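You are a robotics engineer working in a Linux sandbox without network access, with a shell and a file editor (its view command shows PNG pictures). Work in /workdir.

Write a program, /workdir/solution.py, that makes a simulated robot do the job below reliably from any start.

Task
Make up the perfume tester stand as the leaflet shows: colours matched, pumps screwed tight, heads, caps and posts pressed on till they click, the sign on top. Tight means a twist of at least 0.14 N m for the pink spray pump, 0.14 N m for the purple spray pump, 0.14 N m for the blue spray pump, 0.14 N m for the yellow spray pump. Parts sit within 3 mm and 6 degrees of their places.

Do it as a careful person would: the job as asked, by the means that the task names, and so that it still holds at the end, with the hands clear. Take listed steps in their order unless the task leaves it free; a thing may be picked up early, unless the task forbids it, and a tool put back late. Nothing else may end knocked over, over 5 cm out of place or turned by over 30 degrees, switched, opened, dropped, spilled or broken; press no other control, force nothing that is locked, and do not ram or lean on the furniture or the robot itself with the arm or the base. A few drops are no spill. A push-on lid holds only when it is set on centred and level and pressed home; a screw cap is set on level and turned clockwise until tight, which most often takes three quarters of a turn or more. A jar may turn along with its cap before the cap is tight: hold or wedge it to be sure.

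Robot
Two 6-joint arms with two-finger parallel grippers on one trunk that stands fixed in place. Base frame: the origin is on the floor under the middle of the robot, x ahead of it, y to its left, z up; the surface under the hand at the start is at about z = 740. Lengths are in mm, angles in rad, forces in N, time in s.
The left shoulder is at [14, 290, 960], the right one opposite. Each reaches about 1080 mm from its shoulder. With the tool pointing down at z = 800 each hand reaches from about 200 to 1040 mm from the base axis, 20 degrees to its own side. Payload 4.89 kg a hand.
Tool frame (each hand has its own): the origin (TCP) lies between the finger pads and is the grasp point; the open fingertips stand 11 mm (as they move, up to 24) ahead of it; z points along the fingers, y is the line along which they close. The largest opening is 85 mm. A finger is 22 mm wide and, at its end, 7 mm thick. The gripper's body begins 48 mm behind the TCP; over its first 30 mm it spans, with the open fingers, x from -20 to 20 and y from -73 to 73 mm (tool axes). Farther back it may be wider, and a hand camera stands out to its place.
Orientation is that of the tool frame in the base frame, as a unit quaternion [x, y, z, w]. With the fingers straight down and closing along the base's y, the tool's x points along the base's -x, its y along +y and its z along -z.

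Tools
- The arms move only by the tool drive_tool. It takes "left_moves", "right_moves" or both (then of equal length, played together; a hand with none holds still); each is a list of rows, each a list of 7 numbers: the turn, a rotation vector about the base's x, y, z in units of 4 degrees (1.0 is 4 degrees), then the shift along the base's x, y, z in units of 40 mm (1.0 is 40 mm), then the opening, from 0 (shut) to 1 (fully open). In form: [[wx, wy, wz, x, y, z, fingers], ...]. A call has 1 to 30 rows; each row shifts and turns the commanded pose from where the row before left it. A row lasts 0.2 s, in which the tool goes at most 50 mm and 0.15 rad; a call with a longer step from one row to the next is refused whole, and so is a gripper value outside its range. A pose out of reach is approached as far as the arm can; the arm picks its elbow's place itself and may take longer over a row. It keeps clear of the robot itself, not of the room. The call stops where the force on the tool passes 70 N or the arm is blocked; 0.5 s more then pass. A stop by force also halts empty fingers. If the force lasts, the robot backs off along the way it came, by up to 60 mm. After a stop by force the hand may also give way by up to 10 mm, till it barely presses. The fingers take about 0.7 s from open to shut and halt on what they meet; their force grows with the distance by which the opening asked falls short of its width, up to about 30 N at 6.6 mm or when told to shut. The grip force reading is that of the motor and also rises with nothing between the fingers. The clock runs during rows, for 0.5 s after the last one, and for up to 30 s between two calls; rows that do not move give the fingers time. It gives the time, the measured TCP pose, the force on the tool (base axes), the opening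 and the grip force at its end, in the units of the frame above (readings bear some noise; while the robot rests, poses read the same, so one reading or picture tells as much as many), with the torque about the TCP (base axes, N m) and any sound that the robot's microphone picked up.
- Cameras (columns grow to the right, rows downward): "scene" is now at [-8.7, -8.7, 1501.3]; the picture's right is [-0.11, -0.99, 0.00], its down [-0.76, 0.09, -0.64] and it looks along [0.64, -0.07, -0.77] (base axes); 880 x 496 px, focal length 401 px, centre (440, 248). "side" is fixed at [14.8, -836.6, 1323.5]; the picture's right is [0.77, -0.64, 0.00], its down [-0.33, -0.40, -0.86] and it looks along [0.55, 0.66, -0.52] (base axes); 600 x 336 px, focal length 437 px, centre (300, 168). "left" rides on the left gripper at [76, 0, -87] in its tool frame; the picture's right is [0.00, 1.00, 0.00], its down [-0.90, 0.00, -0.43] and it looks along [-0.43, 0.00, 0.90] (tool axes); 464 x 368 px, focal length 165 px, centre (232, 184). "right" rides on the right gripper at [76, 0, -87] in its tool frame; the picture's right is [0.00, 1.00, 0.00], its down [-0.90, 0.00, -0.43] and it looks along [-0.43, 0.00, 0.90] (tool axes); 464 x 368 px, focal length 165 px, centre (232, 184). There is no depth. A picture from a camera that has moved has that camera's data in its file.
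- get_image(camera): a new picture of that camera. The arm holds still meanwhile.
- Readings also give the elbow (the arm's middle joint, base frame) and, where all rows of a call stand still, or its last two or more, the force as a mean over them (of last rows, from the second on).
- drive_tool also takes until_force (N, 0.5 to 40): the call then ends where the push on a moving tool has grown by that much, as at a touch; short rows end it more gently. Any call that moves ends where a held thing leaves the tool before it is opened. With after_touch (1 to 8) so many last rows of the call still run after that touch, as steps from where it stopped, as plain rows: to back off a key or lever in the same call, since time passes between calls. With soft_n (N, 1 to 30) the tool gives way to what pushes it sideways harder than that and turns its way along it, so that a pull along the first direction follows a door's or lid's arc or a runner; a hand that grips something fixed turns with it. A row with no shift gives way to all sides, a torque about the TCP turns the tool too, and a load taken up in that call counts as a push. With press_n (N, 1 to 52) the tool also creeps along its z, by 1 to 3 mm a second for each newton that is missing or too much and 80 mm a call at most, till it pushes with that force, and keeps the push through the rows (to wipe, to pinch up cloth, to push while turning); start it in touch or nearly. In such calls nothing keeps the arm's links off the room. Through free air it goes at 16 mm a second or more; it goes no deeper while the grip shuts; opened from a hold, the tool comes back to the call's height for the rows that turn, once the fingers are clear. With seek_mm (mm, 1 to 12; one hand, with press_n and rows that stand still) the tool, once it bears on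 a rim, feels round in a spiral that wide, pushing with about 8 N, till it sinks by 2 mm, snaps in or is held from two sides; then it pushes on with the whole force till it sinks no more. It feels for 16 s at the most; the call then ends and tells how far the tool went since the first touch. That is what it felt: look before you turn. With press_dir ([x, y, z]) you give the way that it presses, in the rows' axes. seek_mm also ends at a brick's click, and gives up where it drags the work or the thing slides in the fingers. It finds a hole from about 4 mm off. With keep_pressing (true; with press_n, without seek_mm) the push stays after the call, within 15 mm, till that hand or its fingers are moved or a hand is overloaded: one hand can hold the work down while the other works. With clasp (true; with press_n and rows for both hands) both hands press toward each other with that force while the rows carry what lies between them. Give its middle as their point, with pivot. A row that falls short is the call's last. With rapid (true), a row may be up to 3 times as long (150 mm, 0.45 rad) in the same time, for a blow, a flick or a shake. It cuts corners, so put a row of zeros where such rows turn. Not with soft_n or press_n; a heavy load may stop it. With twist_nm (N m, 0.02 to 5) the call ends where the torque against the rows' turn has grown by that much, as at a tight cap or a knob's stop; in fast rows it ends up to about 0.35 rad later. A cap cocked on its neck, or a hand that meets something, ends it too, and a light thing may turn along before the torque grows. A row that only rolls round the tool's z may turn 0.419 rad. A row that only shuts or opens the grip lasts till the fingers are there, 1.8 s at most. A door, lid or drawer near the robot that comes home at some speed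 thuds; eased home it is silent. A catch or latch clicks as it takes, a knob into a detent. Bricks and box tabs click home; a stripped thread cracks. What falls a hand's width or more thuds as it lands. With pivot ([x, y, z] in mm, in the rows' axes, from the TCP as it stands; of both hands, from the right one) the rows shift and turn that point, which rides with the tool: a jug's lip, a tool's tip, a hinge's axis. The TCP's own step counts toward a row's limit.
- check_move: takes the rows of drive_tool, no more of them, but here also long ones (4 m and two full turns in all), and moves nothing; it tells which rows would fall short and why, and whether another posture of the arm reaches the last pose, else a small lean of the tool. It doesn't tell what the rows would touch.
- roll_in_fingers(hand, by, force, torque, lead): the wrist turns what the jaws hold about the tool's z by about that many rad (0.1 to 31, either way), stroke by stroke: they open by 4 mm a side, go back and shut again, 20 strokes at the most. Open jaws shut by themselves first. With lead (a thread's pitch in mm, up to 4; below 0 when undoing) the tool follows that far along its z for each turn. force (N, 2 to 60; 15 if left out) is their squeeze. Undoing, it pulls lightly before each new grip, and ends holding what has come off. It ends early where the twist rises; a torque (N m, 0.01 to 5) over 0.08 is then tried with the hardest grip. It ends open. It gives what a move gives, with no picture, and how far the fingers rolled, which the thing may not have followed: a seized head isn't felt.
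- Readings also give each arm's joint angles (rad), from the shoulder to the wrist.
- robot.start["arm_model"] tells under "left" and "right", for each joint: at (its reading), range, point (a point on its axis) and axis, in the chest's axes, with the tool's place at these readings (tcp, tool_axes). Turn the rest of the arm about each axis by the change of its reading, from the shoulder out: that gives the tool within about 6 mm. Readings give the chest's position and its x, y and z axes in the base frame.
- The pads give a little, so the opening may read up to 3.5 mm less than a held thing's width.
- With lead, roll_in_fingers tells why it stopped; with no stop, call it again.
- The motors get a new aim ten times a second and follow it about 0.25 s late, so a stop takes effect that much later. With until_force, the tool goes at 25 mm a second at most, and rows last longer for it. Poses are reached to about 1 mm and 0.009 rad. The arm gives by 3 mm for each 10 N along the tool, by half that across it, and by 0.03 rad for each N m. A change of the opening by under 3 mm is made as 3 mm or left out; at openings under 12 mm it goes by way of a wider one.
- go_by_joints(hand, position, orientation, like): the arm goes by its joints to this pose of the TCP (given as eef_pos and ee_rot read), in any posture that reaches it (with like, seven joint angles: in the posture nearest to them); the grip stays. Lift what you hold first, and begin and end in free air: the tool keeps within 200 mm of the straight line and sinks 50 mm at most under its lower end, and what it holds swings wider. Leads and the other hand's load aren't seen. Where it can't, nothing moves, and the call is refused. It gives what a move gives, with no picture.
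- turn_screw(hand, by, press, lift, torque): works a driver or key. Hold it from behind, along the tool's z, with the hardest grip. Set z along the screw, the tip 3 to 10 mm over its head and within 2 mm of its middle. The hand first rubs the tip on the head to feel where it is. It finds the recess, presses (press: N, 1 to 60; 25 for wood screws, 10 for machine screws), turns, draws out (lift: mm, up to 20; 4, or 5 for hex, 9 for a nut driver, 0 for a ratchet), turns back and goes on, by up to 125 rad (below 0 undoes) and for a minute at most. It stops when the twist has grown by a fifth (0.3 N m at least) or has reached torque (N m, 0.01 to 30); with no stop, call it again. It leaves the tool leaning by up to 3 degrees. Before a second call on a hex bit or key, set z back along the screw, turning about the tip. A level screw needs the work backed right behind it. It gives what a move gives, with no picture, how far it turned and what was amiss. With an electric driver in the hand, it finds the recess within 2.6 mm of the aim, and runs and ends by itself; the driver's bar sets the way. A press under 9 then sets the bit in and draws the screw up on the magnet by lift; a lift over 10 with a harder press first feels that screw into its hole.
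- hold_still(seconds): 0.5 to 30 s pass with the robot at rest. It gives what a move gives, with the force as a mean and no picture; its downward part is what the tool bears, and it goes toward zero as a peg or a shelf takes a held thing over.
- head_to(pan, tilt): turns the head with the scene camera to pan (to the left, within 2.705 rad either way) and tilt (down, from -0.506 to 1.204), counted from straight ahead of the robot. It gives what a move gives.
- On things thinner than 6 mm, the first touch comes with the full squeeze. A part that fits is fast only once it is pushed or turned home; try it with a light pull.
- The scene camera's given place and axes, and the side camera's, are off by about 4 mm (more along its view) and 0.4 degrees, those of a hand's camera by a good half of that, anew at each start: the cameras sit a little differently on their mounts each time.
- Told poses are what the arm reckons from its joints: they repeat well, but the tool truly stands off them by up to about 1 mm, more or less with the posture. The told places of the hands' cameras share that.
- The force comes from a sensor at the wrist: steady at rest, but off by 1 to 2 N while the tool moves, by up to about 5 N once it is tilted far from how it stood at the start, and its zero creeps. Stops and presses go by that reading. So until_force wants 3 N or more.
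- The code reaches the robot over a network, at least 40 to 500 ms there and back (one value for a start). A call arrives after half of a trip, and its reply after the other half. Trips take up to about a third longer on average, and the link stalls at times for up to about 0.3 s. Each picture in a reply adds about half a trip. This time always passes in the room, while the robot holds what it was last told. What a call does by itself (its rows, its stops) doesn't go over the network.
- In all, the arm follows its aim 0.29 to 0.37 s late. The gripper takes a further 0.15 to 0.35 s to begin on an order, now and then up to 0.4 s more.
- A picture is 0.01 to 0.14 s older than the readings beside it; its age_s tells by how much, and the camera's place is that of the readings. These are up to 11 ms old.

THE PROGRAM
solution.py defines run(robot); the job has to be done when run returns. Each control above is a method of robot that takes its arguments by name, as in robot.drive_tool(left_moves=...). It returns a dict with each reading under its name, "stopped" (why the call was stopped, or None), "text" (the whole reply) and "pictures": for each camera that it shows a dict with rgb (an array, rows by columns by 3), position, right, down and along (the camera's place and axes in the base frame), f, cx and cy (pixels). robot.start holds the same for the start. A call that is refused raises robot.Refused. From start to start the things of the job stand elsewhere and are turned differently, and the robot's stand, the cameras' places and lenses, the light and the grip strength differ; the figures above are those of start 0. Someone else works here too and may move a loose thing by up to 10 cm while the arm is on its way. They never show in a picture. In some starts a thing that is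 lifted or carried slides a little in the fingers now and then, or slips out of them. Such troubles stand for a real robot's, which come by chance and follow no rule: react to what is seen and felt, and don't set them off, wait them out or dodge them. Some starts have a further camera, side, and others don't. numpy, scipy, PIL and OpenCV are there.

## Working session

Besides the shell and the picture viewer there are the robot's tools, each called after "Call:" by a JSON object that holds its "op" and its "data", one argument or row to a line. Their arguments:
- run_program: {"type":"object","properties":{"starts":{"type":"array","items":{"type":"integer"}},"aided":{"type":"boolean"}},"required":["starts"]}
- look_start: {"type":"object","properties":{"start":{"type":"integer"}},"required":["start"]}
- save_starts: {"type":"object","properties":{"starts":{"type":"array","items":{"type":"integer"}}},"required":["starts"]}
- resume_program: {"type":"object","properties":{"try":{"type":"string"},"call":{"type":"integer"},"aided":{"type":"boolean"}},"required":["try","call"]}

Start 0 reads:
time_s: 0.0
left_eef_pos: [550.8, 102.1, 991.5]
left_ee_rot: [0.001, 1.0, 0.001, 0.0]
left_ft_force: [0.0, 0.0, 0.0]
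left_wrist_torque: [0.0, 0.0, 0.0]
left_gripper_width: 85.1
left_finger_force: 0.0
left_joint angles: [0.344, 0.244, 0.0, 1.689, 1.932, 1.573, 0.342]
left_elbow: [153.9, 378.9, 1372.0]
right_eef_pos: [517.6, -440.0, 1082.1]
right_ee_rot: [-0.001, 1.0, 0.0, 0.0]
right_ft_force: [0.0, 0.0, 0.0]
right_wrist_torque: [0.0, 0.0, 0.0]
right_gripper_width: 85.1
right_finger_force: 0.1
right_joint angles: [-0.342, -0.117, 0.0, 1.836, 1.719, 1.571, -0.342]
right_elbow: [15.9, -396.9, 1382.0]
chest position: [0.3, -0.1, 959.9]
chest axes: [[1.0, 0.0004, 0.0], [-0.0004, 1.0, 0.0], [0.0, 0.0, 1.0]]
head pan, tilt: [-0.112, 0.871]
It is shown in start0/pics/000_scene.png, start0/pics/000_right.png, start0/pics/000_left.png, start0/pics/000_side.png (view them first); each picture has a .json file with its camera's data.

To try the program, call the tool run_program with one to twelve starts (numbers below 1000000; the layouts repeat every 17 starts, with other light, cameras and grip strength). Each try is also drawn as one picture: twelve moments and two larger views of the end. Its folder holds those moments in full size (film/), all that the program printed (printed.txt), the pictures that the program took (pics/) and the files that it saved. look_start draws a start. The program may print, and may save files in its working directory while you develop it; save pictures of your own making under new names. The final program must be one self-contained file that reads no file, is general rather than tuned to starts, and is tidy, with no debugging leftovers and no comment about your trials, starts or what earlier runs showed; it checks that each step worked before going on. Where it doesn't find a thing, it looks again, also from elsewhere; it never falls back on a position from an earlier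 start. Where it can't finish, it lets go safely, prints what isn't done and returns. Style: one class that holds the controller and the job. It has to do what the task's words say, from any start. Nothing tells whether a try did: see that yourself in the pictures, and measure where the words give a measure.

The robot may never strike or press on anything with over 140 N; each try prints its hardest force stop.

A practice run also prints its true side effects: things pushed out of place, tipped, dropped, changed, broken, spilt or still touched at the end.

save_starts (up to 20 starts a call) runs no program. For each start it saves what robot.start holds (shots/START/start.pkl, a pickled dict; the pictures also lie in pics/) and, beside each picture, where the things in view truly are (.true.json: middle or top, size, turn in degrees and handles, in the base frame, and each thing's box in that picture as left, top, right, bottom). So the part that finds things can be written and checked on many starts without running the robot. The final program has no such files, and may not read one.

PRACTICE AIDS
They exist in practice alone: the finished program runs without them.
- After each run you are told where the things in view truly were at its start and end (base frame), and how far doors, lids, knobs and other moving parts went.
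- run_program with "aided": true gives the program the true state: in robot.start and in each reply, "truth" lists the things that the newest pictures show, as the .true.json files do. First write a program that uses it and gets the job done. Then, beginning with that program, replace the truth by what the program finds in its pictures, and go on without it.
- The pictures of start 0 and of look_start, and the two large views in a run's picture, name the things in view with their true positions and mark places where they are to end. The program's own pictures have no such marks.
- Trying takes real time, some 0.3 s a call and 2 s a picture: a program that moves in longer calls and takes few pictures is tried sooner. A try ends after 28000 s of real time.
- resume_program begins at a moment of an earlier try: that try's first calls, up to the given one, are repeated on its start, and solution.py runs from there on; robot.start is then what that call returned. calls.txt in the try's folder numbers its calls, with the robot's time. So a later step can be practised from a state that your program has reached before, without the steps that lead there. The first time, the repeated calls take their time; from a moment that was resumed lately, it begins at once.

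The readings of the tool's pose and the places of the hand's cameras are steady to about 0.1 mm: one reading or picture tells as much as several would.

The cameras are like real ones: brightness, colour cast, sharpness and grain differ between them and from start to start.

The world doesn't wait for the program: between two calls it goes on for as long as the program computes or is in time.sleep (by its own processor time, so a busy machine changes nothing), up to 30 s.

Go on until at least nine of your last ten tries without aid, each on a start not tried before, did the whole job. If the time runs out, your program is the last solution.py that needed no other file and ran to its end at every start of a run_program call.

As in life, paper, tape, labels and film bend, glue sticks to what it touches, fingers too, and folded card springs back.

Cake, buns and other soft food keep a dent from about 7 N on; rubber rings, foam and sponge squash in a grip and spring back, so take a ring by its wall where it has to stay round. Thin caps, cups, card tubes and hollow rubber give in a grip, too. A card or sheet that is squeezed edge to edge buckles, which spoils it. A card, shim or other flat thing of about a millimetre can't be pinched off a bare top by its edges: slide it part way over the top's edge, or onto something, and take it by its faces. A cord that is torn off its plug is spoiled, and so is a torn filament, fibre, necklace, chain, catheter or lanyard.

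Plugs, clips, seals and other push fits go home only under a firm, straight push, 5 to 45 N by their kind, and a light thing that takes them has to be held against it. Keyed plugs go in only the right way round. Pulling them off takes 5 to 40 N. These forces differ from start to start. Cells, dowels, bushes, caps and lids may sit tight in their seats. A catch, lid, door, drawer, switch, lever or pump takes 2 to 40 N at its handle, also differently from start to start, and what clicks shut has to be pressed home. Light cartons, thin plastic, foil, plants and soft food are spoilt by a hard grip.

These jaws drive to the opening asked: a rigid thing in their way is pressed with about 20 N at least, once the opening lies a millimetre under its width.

```bash
cd /workdir; ls -laR . | head -50; cat start0/pics/*.json; nproc; free -g; python3 -c "import cv2, scipy, numpy; print(cv2.__version__, scipy.__version__, numpy.__version__)"; python3 --version
```

```text
.:
total 16
drwxr-xr-x  4 agent agent 4096 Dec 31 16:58 .
drwxr-xr-x 22 root  root  4096 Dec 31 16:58 ..
drwxr-xr-x  2 agent agent 4096 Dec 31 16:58 pics
drwxr-xr-x  3 agent agent 4096 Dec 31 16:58 start0

./pics:
total 8
drwxr-xr-x 2 agent agent 4096 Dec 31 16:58 .
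drwxr-xr-x 4 agent agent 4096 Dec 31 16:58 ..

./start0:
total 12
drwxr-xr-x 3 agent agent 4096 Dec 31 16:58 .
drwxr-xr-x 4 agent agent 4096 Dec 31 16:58 ..
drwxr-xr-x 2 agent agent 4096 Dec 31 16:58 pics

./start0/pics:
total 1548
drwxr-xr-x 2 agent agent   4096 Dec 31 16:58 .
drwxr-xr-x 3 agent agent   4096 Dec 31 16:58 ..
-rw-r--r-- 1 agent agent    194 Jan  1  1970 000_left.json
-rw-r--r-- 1 agent agent 254388 Jan  1  1970 000_left.png
-rw-r--r-- 1 agent agent    193 Jan  1  1970 000_right.json
-rw-r--r-- 1 agent agent 272681 Jan  1  1970 000_right.png
-rw-r--r-- 1 agent agent    194 Jan  1  1970 000_scene.json
-rw-r--r-- 1 agent agent 678068 Jan  1  1970 000_scene.png
-rw-r--r-- 1 agent agent    195 Jan  1  1970 000_side.json
-rw-r--r-- 1 agent agent 345526 Jan  1  1970 000_side.png
{"position": [474.5, 102.2, 1077.9], "right": [-0.0001, 1.0, 0.0006], "down": [0.9033, -0.0002, 0.4291], "along": [0.4291, 0.0006, -0.9033], "f": 164.7, "cx": 232.0, "cy": 184.0, "age_s": 0.035}{"position": [441.4, -441.0, 1169.3], "right": [-0.0031, 1.0, -0.0003], "down": [0.9033, 0.0029, 0.429], "along": [0.429, 0.0012, -0.9033], "f": 164.7, "cx": 232.0, "cy": 184.0, "age_s": 0.023}{"position": [-8.7, -8.7, 1501.3], "right": [-0.1119, -0.9937, 0.0], "down": [-0.7606, 0.0857, -0.6436], "along": [0.6396, -0.072, -0.7654], "f": 400.6, "cx": 440.0, "cy": 248.0, "age_s": 0.025}{"position": [14.8, -836.6, 1323.5], "right": [0.7668, -0.6419, 0.0], "down": [-0.3308, -0.3951, -0.857], "along": [0.5501, 0.6571, -0.5153], "f": 436.9, "cx": 300.0, "cy": 168.0, "age_s": 0.084}2
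               total        used        free      shared  buff/cache   available
Mem:               3           0           3           0           0           3
Swap:              0           0           0
4.12.0 1.16.1 2.3.5
Python 3.13.15
```

View /workdir/start0/pics/000_scene.png

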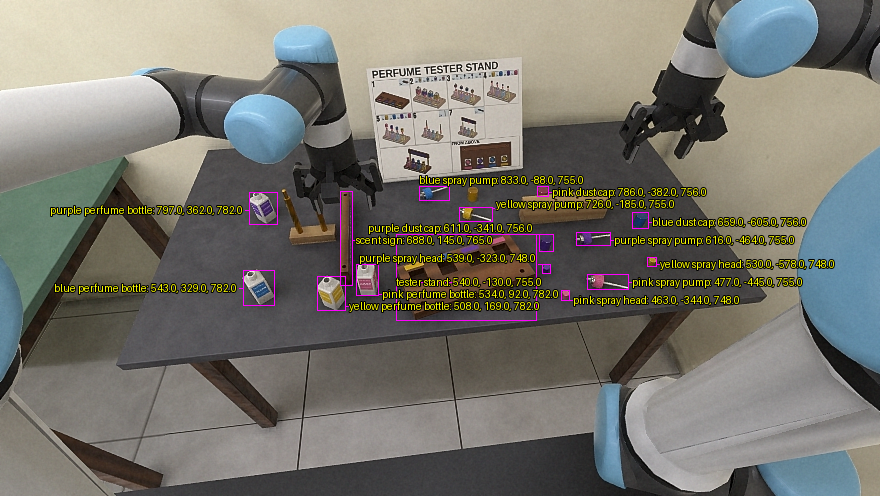

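View /workdir/start0/pics/000_right.png

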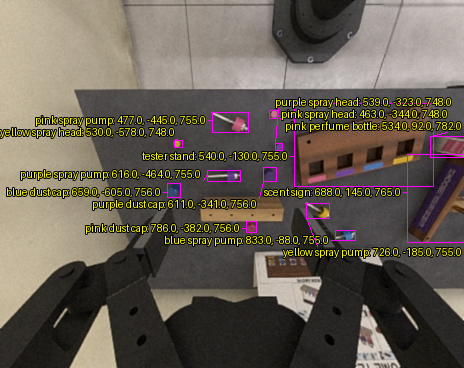

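View /workdir/start0/pics/000_left.png

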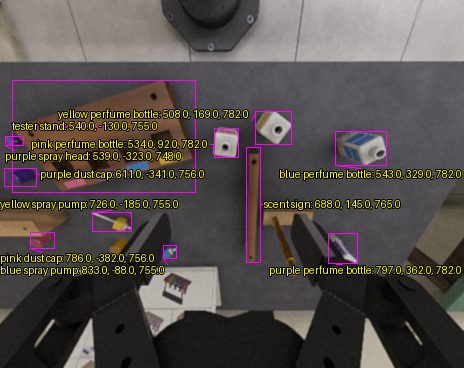

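View /workdir/start0/pics/000_side.png

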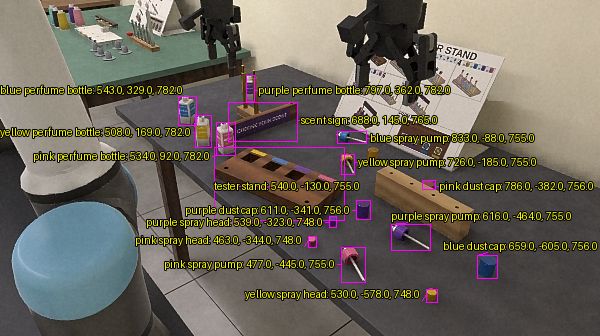

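Call:
{"op": "save_starts", "data": {
  "starts": [0,1,2,3,4,5,6,7,8,9,10,11,12,13,14,15,16]
}}

```text
shots/0: start.pkl, pics/000_scene.true.json, pics/000_right.true.json, pics/000_left.true.json, pics/000_side.true.json
shots/1: start.pkl, pics/000_scene.true.json, pics/000_right.true.json, pics/000_left.true.json, pics/000_side.true.json
shots/2: start.pkl, pics/000_scene.true.json, pics/000_right.true.json, pics/000_left.true.json, pics/000_side.true.json
shots/3: start.pkl, pics/000_scene.true.json, pics/000_right.true.json, pics/000_left.true.json, pics/000_side.true.json
shots/4: start.pkl, pics/000_scene.true.json, pics/000_right.true.json, pics/000_left.true.json, pics/000_side.true.json
shots/5: start.pkl, pics/000_scene.true.json, pics/000_right.true.json, pics/000_left.true.json, pics/000_side.true.json
shots/6: start.pkl, pics/000_scene.true.json, pics/000_right.true.json, pics/000_left.true.json, pics/000_side.true.json
shots/7: start.pkl, pics/000_scene.true.json, pics/000_right.true.json, pics/000_left.true.json, pics/000_side.true.json
shots/8: start.pkl, pics/000_scene.true.json, pics/000_right.true.json, pics/000_left.true.json, pics/000_side.true.json
shots/9: start.pkl, pics/000_scene.true.json, pics/000_right.true.json, pics/000_left.true.json, pics/000_side.true.json
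shots/10: start.pkl, pics/000_scene.true.json, pics/000_right.true.json, pics/000_left.true.json, pics/000_side.true.json
shots/11: start.pkl, pics/000_scene.true.json, pics/000_right.true.json, pics/000_left.true.json, pics/000_side.true.json
shots/12: start.pkl, pics/000_scene.true.json, pics/000_right.true.json, pics/000_left.true.json, pics/000_side.true.json
shots/13: start.pkl, pics/000_scene.true.json, pics/000_right.true.json, pics/000_left.true.json, pics/000_side.true.json
shots/14: start.pkl, pics/000_scene.true.json, pics/000_right.true.json, pics/000_left.true.json, pics/000_side.true.json
shots/15: start.pkl, pics/000_scene.true.json, pics/000_right.true.json, pics/000_left.true.json, pics/000_side.true.json
shots/16: start.pkl, pics/000_scene.true.json, pics/000_right.true.json, pics/000_left.true.json, pics/000_side.true.json
```

```bash
cd /workdir; ls -R . | head -60
```

```text
.:
pics
shots
start0

./pics:

./shots:
0
1
10
11
12
13
14
15
16
2
3
4
5
6
7
8
9

./shots/0:
pics
start.pkl

./shots/0/pics:
000_left.json
000_left.png
000_left.true.json
000_right.json
000_right.png
000_right.true.json
000_scene.json
000_scene.png
000_scene.true.json
000_side.json
000_side.png
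000_side.true.json

./shots/1:
pics
start.pkl

./shots/1/pics:
000_left.json
000_left.png
000_left.true.json
000_right.json
000_right.png
000_right.true.json
000_scene.json
000_scene.png
000_scene.true.json
000_side.json
000_side.png
```

```bash
cd /workdir; cat shots/0/pics/000_scene.true.json; echo; python3 -c "
import pickle
d=pickle.load(open('shots/0/start.pkl','rb'))
for k,v in d.items():
    if k=='pictures':
        for c,p in v.items(): print(c,{a:(b if a!='rgb' else b.shape) for a,b in p.items()})
    else: print(k,repr(v))
"
```

```text
{"time_s": 0.0, "things": [{"name": "tester stand", "centre": [540.0, -130.0, 755.0], "size": [290.0, 132.0, 30.0], "yaw": 104.0, "tilt": 0, "foot_top_z": [740.0, 770.0], "box": [396, 234, 536, 320]}, {"name": "pink perfume bottle", "centre": [534.0, 92.0, 782.0], "size": [36.0, 36.0, 85.0], "yaw": -8.0, "tilt": 0, "foot_top_z": [740.0, 825.0], "box": [356, 264, 378, 295]}, {"name": "purple perfume bottle", "centre": [797.0, 362.0, 782.0], "size": [36.0, 36.0, 85.0], "yaw": -41.0, "tilt": 0, "foot_top_z": [740.0, 825.0], "box": [249, 192, 277, 224]}, {"name": "blue perfume bottle", "centre": [543.0, 329.0, 782.0], "size": [36.0, 36.0, 85.0], "yaw": -146.0, "tilt": 0, "foot_top_z": [740.0, 825.0], "box": [243, 270, 274, 305]}, {"name": "yellow perfume bottle", "centre": [508.0, 169.0, 782.0], "size": [36.0, 36.0, 85.0], "yaw": 57.0, "tilt": 0, "foot_top_z": [740.0, 825.0], "box": [317, 276, 345, 310]}, {"name": "scent sign", "centre": [688.0, 145.0, 765.0], "size": [270.0, 18.0, 50.0], "yaw": -179.0, "tilt": 0, "foot_top_z": [740.0, 790.0], "box": [340, 191, 352, 285]}, {"name": "pink spray pump", "centre": [477.0, -445.0, 755.0], "size": [29.0, 29.0, 90.0], "yaw": 67.0, "tilt": 90, "foot_top_z": [740.0, 769.0], "box": [587, 274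, 628, 289]}, {"name": "pink spray head", "centre": [463.0, -344.0, 748.0], "size": [16.0, 16.0, 16.0], "yaw": 118.0, "tilt": 0, "foot_top_z": [740.0, 756.0], "box": [561, 290, 569, 300]}, {"name": "pink dust cap", "centre": [786.0, -382.0, 756.0], "size": [28.0, 28.0, 32.0], "yaw": -77.0, "tilt": 0, "foot_top_z": [740.0, 772.0], "box": [537, 186, 548, 196]}, {"name": "purple spray pump", "centre": [616.0, -464.0, 755.0], "size": [29.0, 29.0, 90.0], "yaw": 93.0, "tilt": 90, "foot_top_z": [740.0, 769.0], "box": [576, 232, 610, 245]}, {"name": "purple spray head", "centre": [539.0, -323.0, 748.0], "size": [16.0, 16.0, 16.0], "yaw": 175.0, "tilt": 0, "foot_top_z": [740.0, 756.0], "box": [542, 264, 550, 273]}, {"name": "purple dust cap", "centre": [611.0, -341.0, 756.0], "size": [28.0, 28.0, 32.0], "yaw": 123.0, "tilt": 0, "foot_top_z": [740.0, 772.0], "box": [539, 234, 553, 251]}, {"name": "blue spray pump", "centre": [833.0, -88.0, 755.0], "size": [29.0, 29.0, 90.0], "yaw": 109.0, "tilt": 90, "foot_top_z": [740.0, 769.0], "box": [419, 186, 449, 200]}, {"name": "blue dust cap", "centre": [659.0, -605.0, 756.0], "size": [28.0, 28.0, 32.0], "yaw": 32.0, "tilt": 0, "foot_top_z": [740.0, 772.0], "box": [632, 212, 648, 228]}, {"name": "yellow spray pump", "centre": [726.0, -185.0, 755.0], "size": [29.0, 29.0, 90.0], "yaw": 59.0, "tilt": 90, "foot_top_z": [740.0, 769.0], "box": [459, 207, 492, 221]}, {"name": "yellow spray head", "centre": [530.0, -578.0, 748.0], "size": [16.0, 16.0, 16.0], "yaw": -155.0, "tilt": 0, "foot_top_z": [740.0, 756.0], "box": [647, 257, 656, 266]}]}
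stopped None
text 'time_s: 0.0\nleft_eef_pos: [550.8, 102.1, 991.5]\nleft_ee_rot: [0.001, 1.0, 0.001, 0.0]\nleft_ft_force: [0.0, 0.0, 0.0]\nleft_wrist_torque: [0.0, 0.0, 0.0]\nleft_gripper_width: 85.1\nleft_finger_force: 0.0\nleft_joint angles: [0.344, 0.244, 0.0, 1.689, 1.932, 1.573, 0.342]\nleft_elbow: [153.9, 378.9, 1372.0]\nright_eef_pos: [517.6, -440.0, 1082.1]\nright_ee_rot: [-0.001, 1.0, 0.0, 0.0]\nright_ft_force: [0.0, 0.0, 0.0]\nright_wrist_torque: [0.0, 0.0, 0.0]\nright_gripper_width: 85.1\nright_finger_force: 0.1\nright_joint angles: [-0.342, -0.117, 0.0, 1.836, 1.719, 1.571, -0.342]\nright_elbow: [15.9, -396.9, 1382.0]\nchest position: [0.3, -0.1, 959.9]\nchest axes: [[1.0, 0.0004, 0.0], [-0.0004, 1.0, 0.0], [0.0, 0.0, 1.0]]\nhead pan, tilt: [-0.112, 0.871]'
time_s 0.0
left_eef_pos [550.8, 102.1, 991.5]
left_ee_rot [0.001, 1.0, 0.001, 0.0]
left_ft_force [0.0, 0.0, 0.0]
left_wrist_torque [0.0, 0.0, 0.0]
left_gripper_width 85.1
left_finger_force 0.0
left_joint angles [0.344, 0.244, 0.0, 1.689, 1.932, 1.573, 0.342]
left_elbow [153.9, 378.9, 1372.0]
right_eef_pos [517.6, -440.0, 1082.1]
right_ee_rot [-0.001, 1.0, 0.0, 0.0]
right_ft_force [0.0, 0.0, 0.0]
right_wrist_torque [0.0, 0.0, 0.0]
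right_gripper_width 85.1
right_finger_force 0.1
right_joint angles [-0.342, -0.117, 0.0, 1.836, 1.719, 1.571, -0.342]
right_elbow [15.9, -396.9, 1382.0]
chest position [0.3, -0.1, 959.9]
chest axes [[1.0, 0.0004, 0.0], [-0.0004, 1.0, 0.0], [0.0, 0.0, 1.0]]
head pan, tilt [-0.112, 0.871]
scene {'position': array([  -8.7,   -8.7, 1501.3]), 'right': array([-0.1119, -0.9937,  0.    ]), 'down': array([-0.7606,  0.0857, -0.6436]), 'along': array([ 0.6396, -0.072 , -0.7654]), 'f': 400.6, 'cx': 440.0, 'cy': 248.0, 'age_s': 0.025, 'rgb': (496, 880, 3)}
right {'position': array([ 441.4, -441. , 1169.3]), 'right': array([-3.1e-03,  1.0e+00, -3.0e-04]), 'down': array([0.9033, 0.0029, 0.429 ]), 'along': array([ 0.429 ,  0.0012, -0.9033]), 'f': 164.7, 'cx': 232.0, 'cy': 184.0, 'age_s': 0.023, 'rgb': (368, 464, 3)}
left {'position': array([ 474.5,  102.2, 1077.9]), 'right': array([-1.e-04,  1.e+00,  6.e-04]), 'down': array([ 9.033e-01, -2.000e-04,  4.291e-01]), 'along': array([ 4.291e-01,  6.000e-04, -9.033e-01]), 'f': 164.7, 'cx': 232.0, 'cy': 184.0, 'age_s': 0.035, 'rgb': (368, 464, 3)}
side {'position': array([  14.8, -836.6, 1323.5]), 'right': array([ 0.7668, -0.6419,  0.    ]), 'down': array([-0.3308, -0.3951, -0.857 ]), 'along': array([ 0.5501,  0.6571, -0.5153]), 'f': 436.9, 'cx': 300.0, 'cy': 168.0, 'age_s': 0.084, 'rgb': (336, 600, 3)}
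arm_model {'left': {'at': [0.34418, 0.24417, 0.0, 1.68861, 1.93278, 1.57184, 0.34191], 'range': [[-2.96706, 2.96706], [-1.65806, 1.95477], [0.0, 0.0], [0.03491, 2.86234], [-1.15192, 4.76475], [-2.96706, 2.96706], [-3.05433, 3.05433]], 'point': [[60.0, 420.0, 0.0], [13.4, 290.1, 0.0], [13.4, 290.1, 0.0], [154.4, 378.7, 412.4], [499.5, 255.0, 273.6], [456.6, 135.5, 273.6], [550.8, 101.8, 173.5]], 'axis': [[0.0, 0.0, -1.0], [0.3375, 0.9413, 0.0], [0.0, 0.0, 0.0], [0.3375, 0.9413, 0.0], [-0.3375, -0.9413, 0.0], [0.9413, -0.3375, -0.0001], [-0.0003, -0.001, 1.0]], 'slides': [False, False, False, False, False, False, False], 'tcp': [550.8, 102.0, 31.5], 'tool_axes': [[-1.0, 0.0023, -0.0003], [0.0023, 1.0, 0.001], [0.0003, 0.001, -1.0]]}, 'right': {'at': [-0.34139, -0.11746, 0.0, 1.83591, 1.71828, 1.57062, -0.34226], 'range': [[-2.96706, 2.96706], [-1.65806, 1.95477], [0.0, 0.0], [0.03491, 2.86234], [-1.15192, 4.76475], [-2.96706, 2.96706], [-3.05433, 3.05433]], 'point': [[60.0, -420.0, 0.0], [106.2, -290.0, 0.0], [106.2, -290.0, 0.0], [15.4, -396.7, 422.1], [380.8, -526.5, 364.4], [423.3, -406.9, 364.4], [517.5, -440.3, 264.4]], 'axis': [[0.0, 0.0, 1.0], [0.3348, 0.9423, 0.0], [0.0, 0.0, 0.0], [0.3348, 0.9423, 0.0], [-0.3348, -0.9423, 0.0], [-0.9423, 0.3348, 0.0002], [-0.0001, 0.0001, -1.0]], 'slides': [False, False, False, False, False, False, False], 'tcp': [517.5, -440.3, 122.3], 'tool_axes': [[-1.0, -0.0009, 0.0001], [-0.0009, 1.0, 0.0001], [-0.0001, 0.0001, -1.0]]}}
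```

```bash
cd /workdir; mkdir -p view; python3 -c "
import cv2
a=cv2.imread('shots/0/pics/000_scene.png')
cv2.imwrite('view/a.png',cv2.resize(a[40:340,220:680],None,fx=3.5,fy=3.5,interpolation=cv2.INTER_CUBIC))
"
```

```text
(no output)
```

View /workdir/view/a.png

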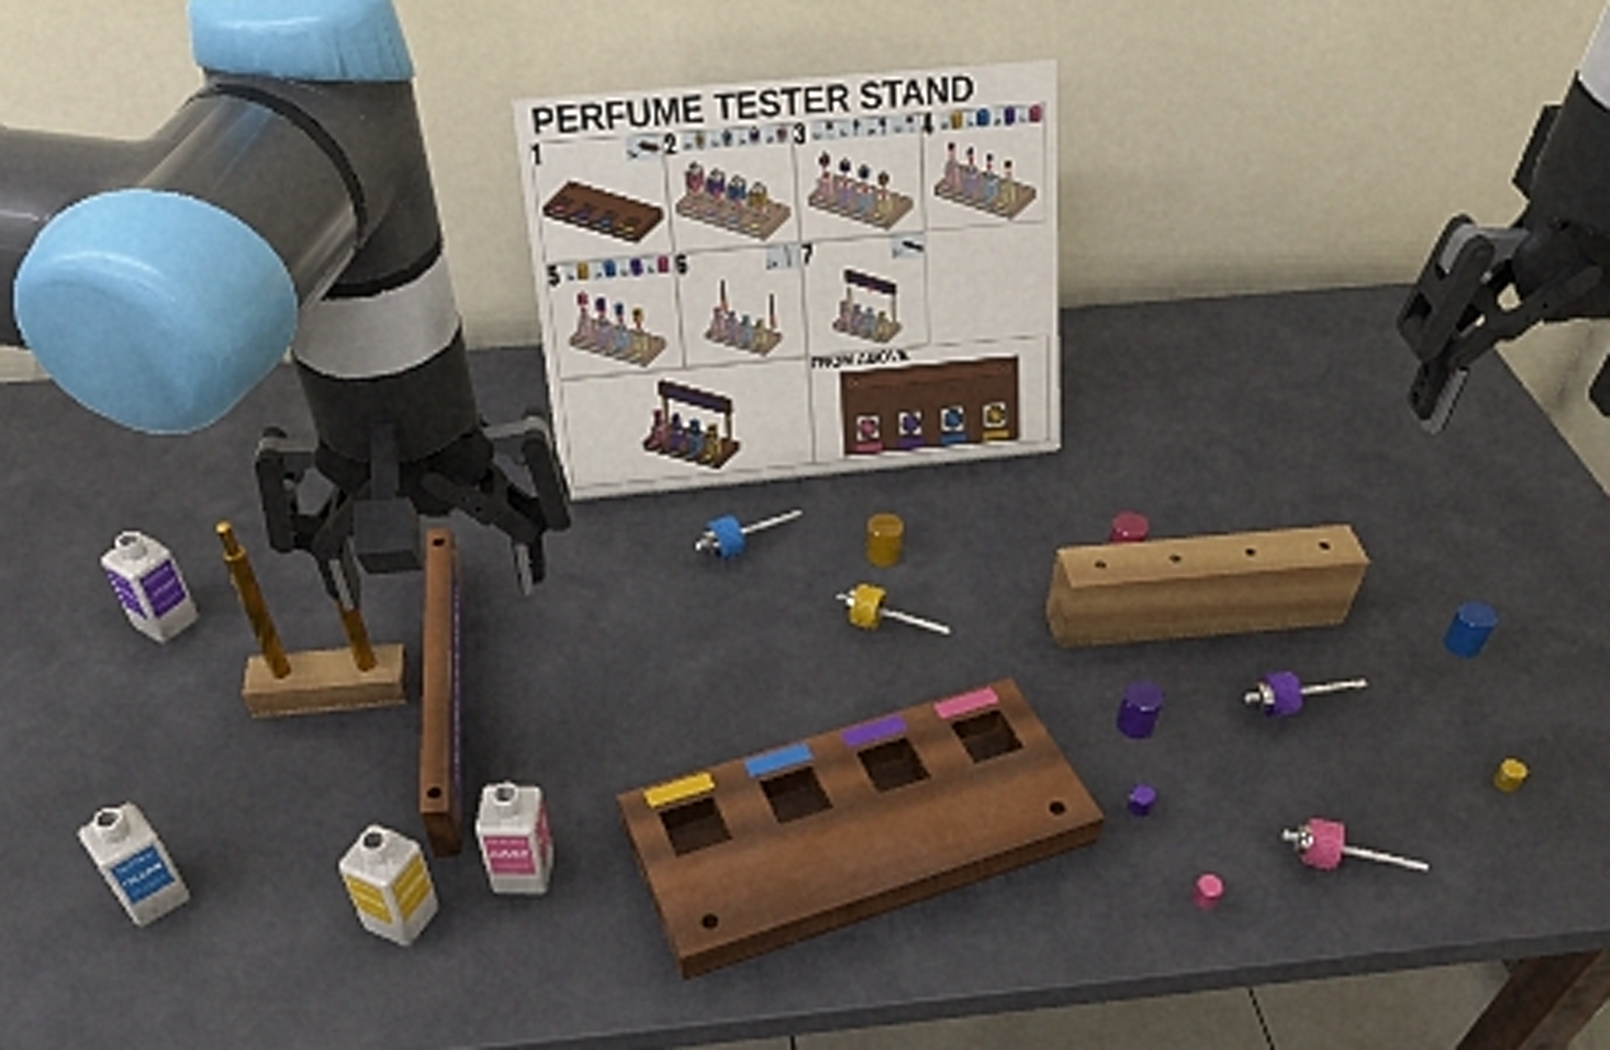

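```bash
cd /workdir; python3 -c "
import cv2, numpy as np
for k in range(0,3):
    ims=[]
    for s in range(1+k*6,min(17,7+k*6)):
        a=cv2.imread(f'shots/{s}/pics/000_scene.png')
        a=a[:400].copy()
        cv2.putText(a,str(s),(10,30),0,1,(0,0,255),2)
        ims.append(a)
    while len(ims)<6: ims.append(np.zeros_like(ims[0]))
    cv2.imwrite(f'view/m{k}.png',np.vstack([np.hstack(ims[i:i+2]) for i in (0,2,4)]))
"
python3 - <<'E'
import json,glob,pickle
for s in range(17):
    th={}
    for f in glob.glob(f'/workdir/shots/{s}/pics/*.true.json'):
        for t in json.load(open(f))['things']: th[t['name']]=t
    d=pickle.load(open(f'/workdir/shots/{s}/start.pkl','rb'))
    print('==',s,d['left_eef_pos'],d['right_eef_pos'],d['chest position'],d['head pan, tilt'],[ (c,round(p['f'])) for c,p in d['pictures'].items()], d['pictures']['scene']['position'])
    if s<3:
      for n in sorted(th): t=th[n]; print('  ',n,t['centre'],t['size'],t['yaw'],t['tilt'],[k for k in t if k not in('name','centre','size','yaw','tilt','foot_top_z','box')])
    else:
      print('  ',[(n,th[n]['centre'],th[n]['yaw']) for n in th if 'stand' in n or 'sign' in n or 'post' in n or 'rack' in n])
E
```

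```text
== 0 [550.8, 102.1, 991.5] [517.6, -440.0, 1082.1] [0.3, -0.1, 959.9] [-0.112, 0.871] [('scene', 401), ('right', 165), ('left', 165), ('side', 437)] [  -8.7   -8.7 1501.3]
   blue dust cap [659.0, -605.0, 756.0] [28.0, 28.0, 32.0] 32.0 0 []
   blue perfume bottle [543.0, 329.0, 782.0] [36.0, 36.0, 85.0] -146.0 0 []
   blue spray pump [833.0, -88.0, 755.0] [29.0, 29.0, 90.0] 109.0 90 []
   pink dust cap [786.0, -382.0, 756.0] [28.0, 28.0, 32.0] -77.0 0 []
   pink perfume bottle [534.0, 92.0, 782.0] [36.0, 36.0, 85.0] -8.0 0 []
   pink spray head [463.0, -344.0, 748.0] [16.0, 16.0, 16.0] 118.0 0 []
   pink spray pump [477.0, -445.0, 755.0] [29.0, 29.0, 90.0] 67.0 90 []
   purple dust cap [611.0, -341.0, 756.0] [28.0, 28.0, 32.0] 123.0 0 []
   purple perfume bottle [797.0, 362.0, 782.0] [36.0, 36.0, 85.0] -41.0 0 []
   purple spray head [539.0, -323.0, 748.0] [16.0, 16.0, 16.0] 175.0 0 []
   purple spray pump [616.0, -464.0, 755.0] [29.0, 29.0, 90.0] 93.0 90 []
   scent sign [688.0, 145.0, 765.0] [270.0, 18.0, 50.0] -179.0 0 []
   tester stand [540.0, -130.0, 755.0] [290.0, 132.0, 30.0] 104.0 0 []
   yellow perfume bottle [508.0, 169.0, 782.0] [36.0, 36.0, 85.0] 57.0 0 []
   yellow spray head [530.0, -578.0, 748.0] [16.0, 16.0, 16.0] -155.0 0 []
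   yellow spray pump [726.0, -185.0, 755.0] [29.0, 29.0, 90.0] 59.0 90 []
== 1 [598.7, 142.8, 1009.7] [648.3, -323.1, 1042.8] [0.1, 0.0, 959.9] [-0.054, 0.852] [('scene', 312), ('right', 165), ('left', 165), ('side', 462)] [  -7.2   -4.4 1502.8]
   blue dust cap [587.0, -272.0, 756.0] [28.0, 28.0, 32.0] 22.0 0 []
   blue perfume bottle [557.0, 466.0, 782.0] [36.0, 36.0, 85.0] 142.0 0 []
   blue spray head [519.0, -52.0, 748.0] [16.0, 16.0, 16.0] -45.0 0 []
   blue spray pump [547.0, -483.0, 755.0] [29.0, 29.0, 90.0] -9.0 90 []
   pink dust cap [868.0, -293.0, 756.0] [28.0, 28.0, 32.0] 19.0 0 []
   pink perfume bottle [746.0, 244.0, 782.0] [36.0, 36.0, 85.0] -89.0 0 []
   pink spray head [650.0, -191.0, 748.0] [16.0, 16.0, 16.0] 75.0 0 []
   pink spray pump [481.0, -172.0, 755.0] [29.0, 29.0, 90.0] -32.0 90 []
   purple dust cap [470.0, -299.0, 756.0] [28.0, 28.0, 32.0] 163.0 0 []
   purple perfume bottle [475.0, 251.0, 782.0] [36.0, 36.0, 85.0] -101.0 0 []
   purple spray head [494.0, 26.0, 748.0] [16.0, 16.0, 16.0] 146.0 0 []
   purple spray pump [711.0, -294.0, 793.0] [29.0, 29.0, 90.0] 105.0 0 []
   scent sign [760.0, 26.0, 765.0] [270.0, 18.0, 50.0] 99.0 0 []
   tester stand [621.0, 43.0, 755.0] [290.0, 132.0, 30.0] -89.0 0 []
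   yellow perfume bottle [680.0, 490.0, 782.0] [36.0, 36.0, 85.0] 73.0 0 []
   yellow spray pump [628.0, -353.0, 755.0] [29.0, 29.0, 90.0] -79.0 90 []
== 2 [548.2, 113.0, 1057.5] [645.4, -309.1, 991.7] [0.1, -0.1, 960.0] [-0.08, 0.82] [('scene', 389), ('right', 165), ('left', 165), ('side', 462)] [  -5.8   -6.5 1505.2]
   blue dust cap [564.0, -489.0, 756.0] [28.0, 28.0, 32.0] -98.0 0 []
   blue perfume bottle [554.0, 118.0, 782.0] [36.0, 36.0, 85.0] 37.0 0 []
   blue spray head [608.0, -328.0, 748.0] [16.0, 16.0, 16.0] -95.0 0 []
   blue spray pump [539.0, 18.0, 754.0] [29.0, 29.0, 90.0] 160.0 90 []
   pink dust cap [542.0, -261.0, 756.0] [28.0, 28.0, 32.0] 40.0 0 []
   pink perfume bottle [830.0, 130.0, 782.0] [36.0, 36.0, 85.0] 81.0 0 []
   pink spray head [574.0, -398.0, 748.0] [16.0, 16.0, 16.0] -43.0 0 []
   pink spray pump [555.0, -52.0, 754.0] [29.0, 29.0, 90.0] -10.0 90 []
   purple dust cap [675.0, -367.0, 756.0] [28.0, 28.0, 32.0] -83.0 0 []
   purple perfume bottle [541.0, 197.0, 782.0] [36.0, 36.0, 85.0] 79.0 0 []
   purple spray head [913.0, -276.0, 748.0] [16.0, 16.0, 16.0] -179.0 0 []
   purple spray pump [783.0, -225.0, 755.0] [29.0, 29.0, 90.0] -45.0 90 []
   scent sign [836.0, -51.0, 765.0] [270.0, 18.0, 50.0] 127.0 0 []
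   tester stand [662.0, -50.0, 755.0] [290.0, 132.0, 30.0] -90.0 0 []
   yellow perfume bottle [651.0, 182.0, 782.0] [36.0, 36.0, 85.0] 45.0 0 []
   yellow spray pump [676.0, -271.0, 755.0] [29.0, 29.0, 90.0] -62.0 90 []
== 3 [637.2, 261.4, 1072.2] [621.9, -384.3, 1053.3] [-0.1, 0.1, 960.1] [-0.195, 0.838] [('scene', 330), ('right', 165), ('left', 165), ('side', 462)] [  -7.9  -15.5 1504. ]
   [('tester stand', [661.0, -83.0, 755.0], -90.0), ('scent sign', [847.0, -46.0, 765.0], -112.0)]
== 4 [551.2, 100.4, 1043.3] [639.6, -450.5, 1022.3] [-0.0, -0.0, 959.9] [-0.023, 0.901] [('scene', 369), ('right', 165), ('left', 165), ('side', 462)] [  -9.7   -1.7 1499. ]
   [('tester stand', [586.0, -85.0, 755.0], -92.0), ('scent sign', [726.0, -89.0, 765.0], -109.0)]
== 5 [542.1, 143.6, 1087.9] [658.9, -383.9, 986.3] [-0.1, -0.1, 960.1] [0.068, 0.864] [('scene', 350), ('right', 165), ('left', 165), ('side', 462)] [  -7.9    5.4 1501.9]
   [('tester stand', [583.0, 10.0, 755.0], -64.0), ('scent sign', [784.0, -13.0, 765.0], -71.0)]
== 6 [643.1, 63.3, 995.5] [621.4, -485.2, 1038.4] [0.1, -0.1, 960.1] [-0.143, 0.833] [('scene', 349), ('right', 165), ('left', 165), ('side', 462)] [  -6.9  -11.3 1504.4]
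   [('tester stand', [706.0, -164.0, 755.0], -78.0), ('scent sign', [879.0, 27.0, 765.0], -84.0)]
== 7 [633.4, 27.1, 995.9] [626.9, -468.0, 1076.0] [-0.1, 0.0, 959.8] [-0.124, 0.901] [('scene', 397), ('right', 165), ('left', 165), ('side', 392)] [ -10.3   -9.4 1499. ]
   [('tester stand', [538.0, -38.0, 755.0], -87.0), ('scent sign', [735.0, 198.0, 765.0], -88.0)]
== 8 [653.6, 182.9, 1042.4] [517.7, -372.7, 1017.8] [-0.1, 0.0, 959.9] [-0.033, 0.833] [('scene', 338), ('right', 165), ('left', 165), ('side', 462)] [  -6.1   -2.6 1504.4]
   [('tester stand', [644.0, 31.0, 755.0], -100.0), ('scent sign', [852.0, 176.0, 765.0], -97.0)]
== 9 [546.3, 124.6, 1092.8] [583.9, -411.7, 1029.1] [-0.2, -0.0, 960.1] [-0.276, 0.913] [('scene', 359), ('right', 165), ('left', 165), ('side', 434)] [ -13.3  -20.6 1498.2]
   [('tester stand', [473.0, -118.0, 755.0], -101.0), ('scent sign', [653.0, -84.0, 765.0], -72.0)]
== 10 [559.2, 37.6, 1061.3] [550.9, -465.2, 1070.9] [0.1, 0.3, 960.1] [-0.047, 0.918] [('scene', 333), ('right', 165), ('left', 165), ('side', 462)] [ -10.8   -3.6 1497.7]
   [('tester stand', [509.0, -46.0, 755.0], 84.0), ('scent sign', [746.0, -21.0, 765.0], -59.0)]
== 11 [622.2, 46.5, 995.8] [452.5, -402.9, 995.8] [-0.0, -0.1, 959.9] [-0.143, 0.845] [('scene', 361), ('right', 165), ('left', 165), ('side', 462)] [  -7.6  -11.3 1503.3]
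   [('tester stand', [676.0, -90.0, 755.0], 99.0), ('scent sign', [825.0, -58.0, 765.0], -84.0)]
== 12 [560.9, 3.2, 1036.9] [437.1, -437.6, 1028.5] [-0.1, -0.2, 960.0] [-0.281, 0.913] [('scene', 364), ('right', 165), ('left', 165), ('side', 462)] [ -13.3  -21.  1498.1]
   [('tester stand', [527.0, -113.0, 755.0], -93.0), ('scent sign', [788.0, -26.0, 765.0], -85.0)]
== 13 [642.0, 77.2, 1017.8] [456.9, -473.1, 989.5] [-0.0, -0.1, 960.0] [-0.026, 0.911] [('scene', 305), ('right', 165), ('left', 165), ('side', 462)] [ -10.4   -2.  1498.2]
   [('tester stand', [435.0, -109.0, 755.0], -90.0), ('scent sign', [723.0, -1.0, 765.0], 78.0)]
== 14 [641.5, 83.7, 1011.1] [442.3, -450.6, 1029.1] [0.1, -0.1, 960.0] [-0.134, 0.846] [('scene', 297), ('right', 165), ('left', 165), ('side', 462)] [  -7.6  -10.7 1503.2]
   [('tester stand', [615.0, -104.0, 755.0], -5.0), ('scent sign', [850.0, 65.0, 765.0], 87.0)]
== 15 [651.8, 162.7, 1046.4] [572.6, -433.5, 1072.3] [0.0, 0.1, 960.0] [-0.133, 0.892] [('scene', 332), ('right', 165), ('left', 165), ('side', 437)] [  -9.9  -10.1 1499.8]
   [('tester stand', [537.0, -47.0, 755.0], -138.0), ('scent sign', [751.0, 38.0, 765.0], 103.0)]
== 16 [543.7, 136.0, 991.2] [669.6, -447.3, 1093.9] [-0.1, 0.2, 959.7] [-0.005, 0.813] [('scene', 402), ('right', 165), ('left', 165), ('side', 462)] [-5.2000e+00 -5.0000e-01  1.5059e+03]
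   [('tester stand', [678.0, 11.0, 755.0], 176.0), ('scent sign', [872.0, -26.0, 765.0], 92.0)]
```

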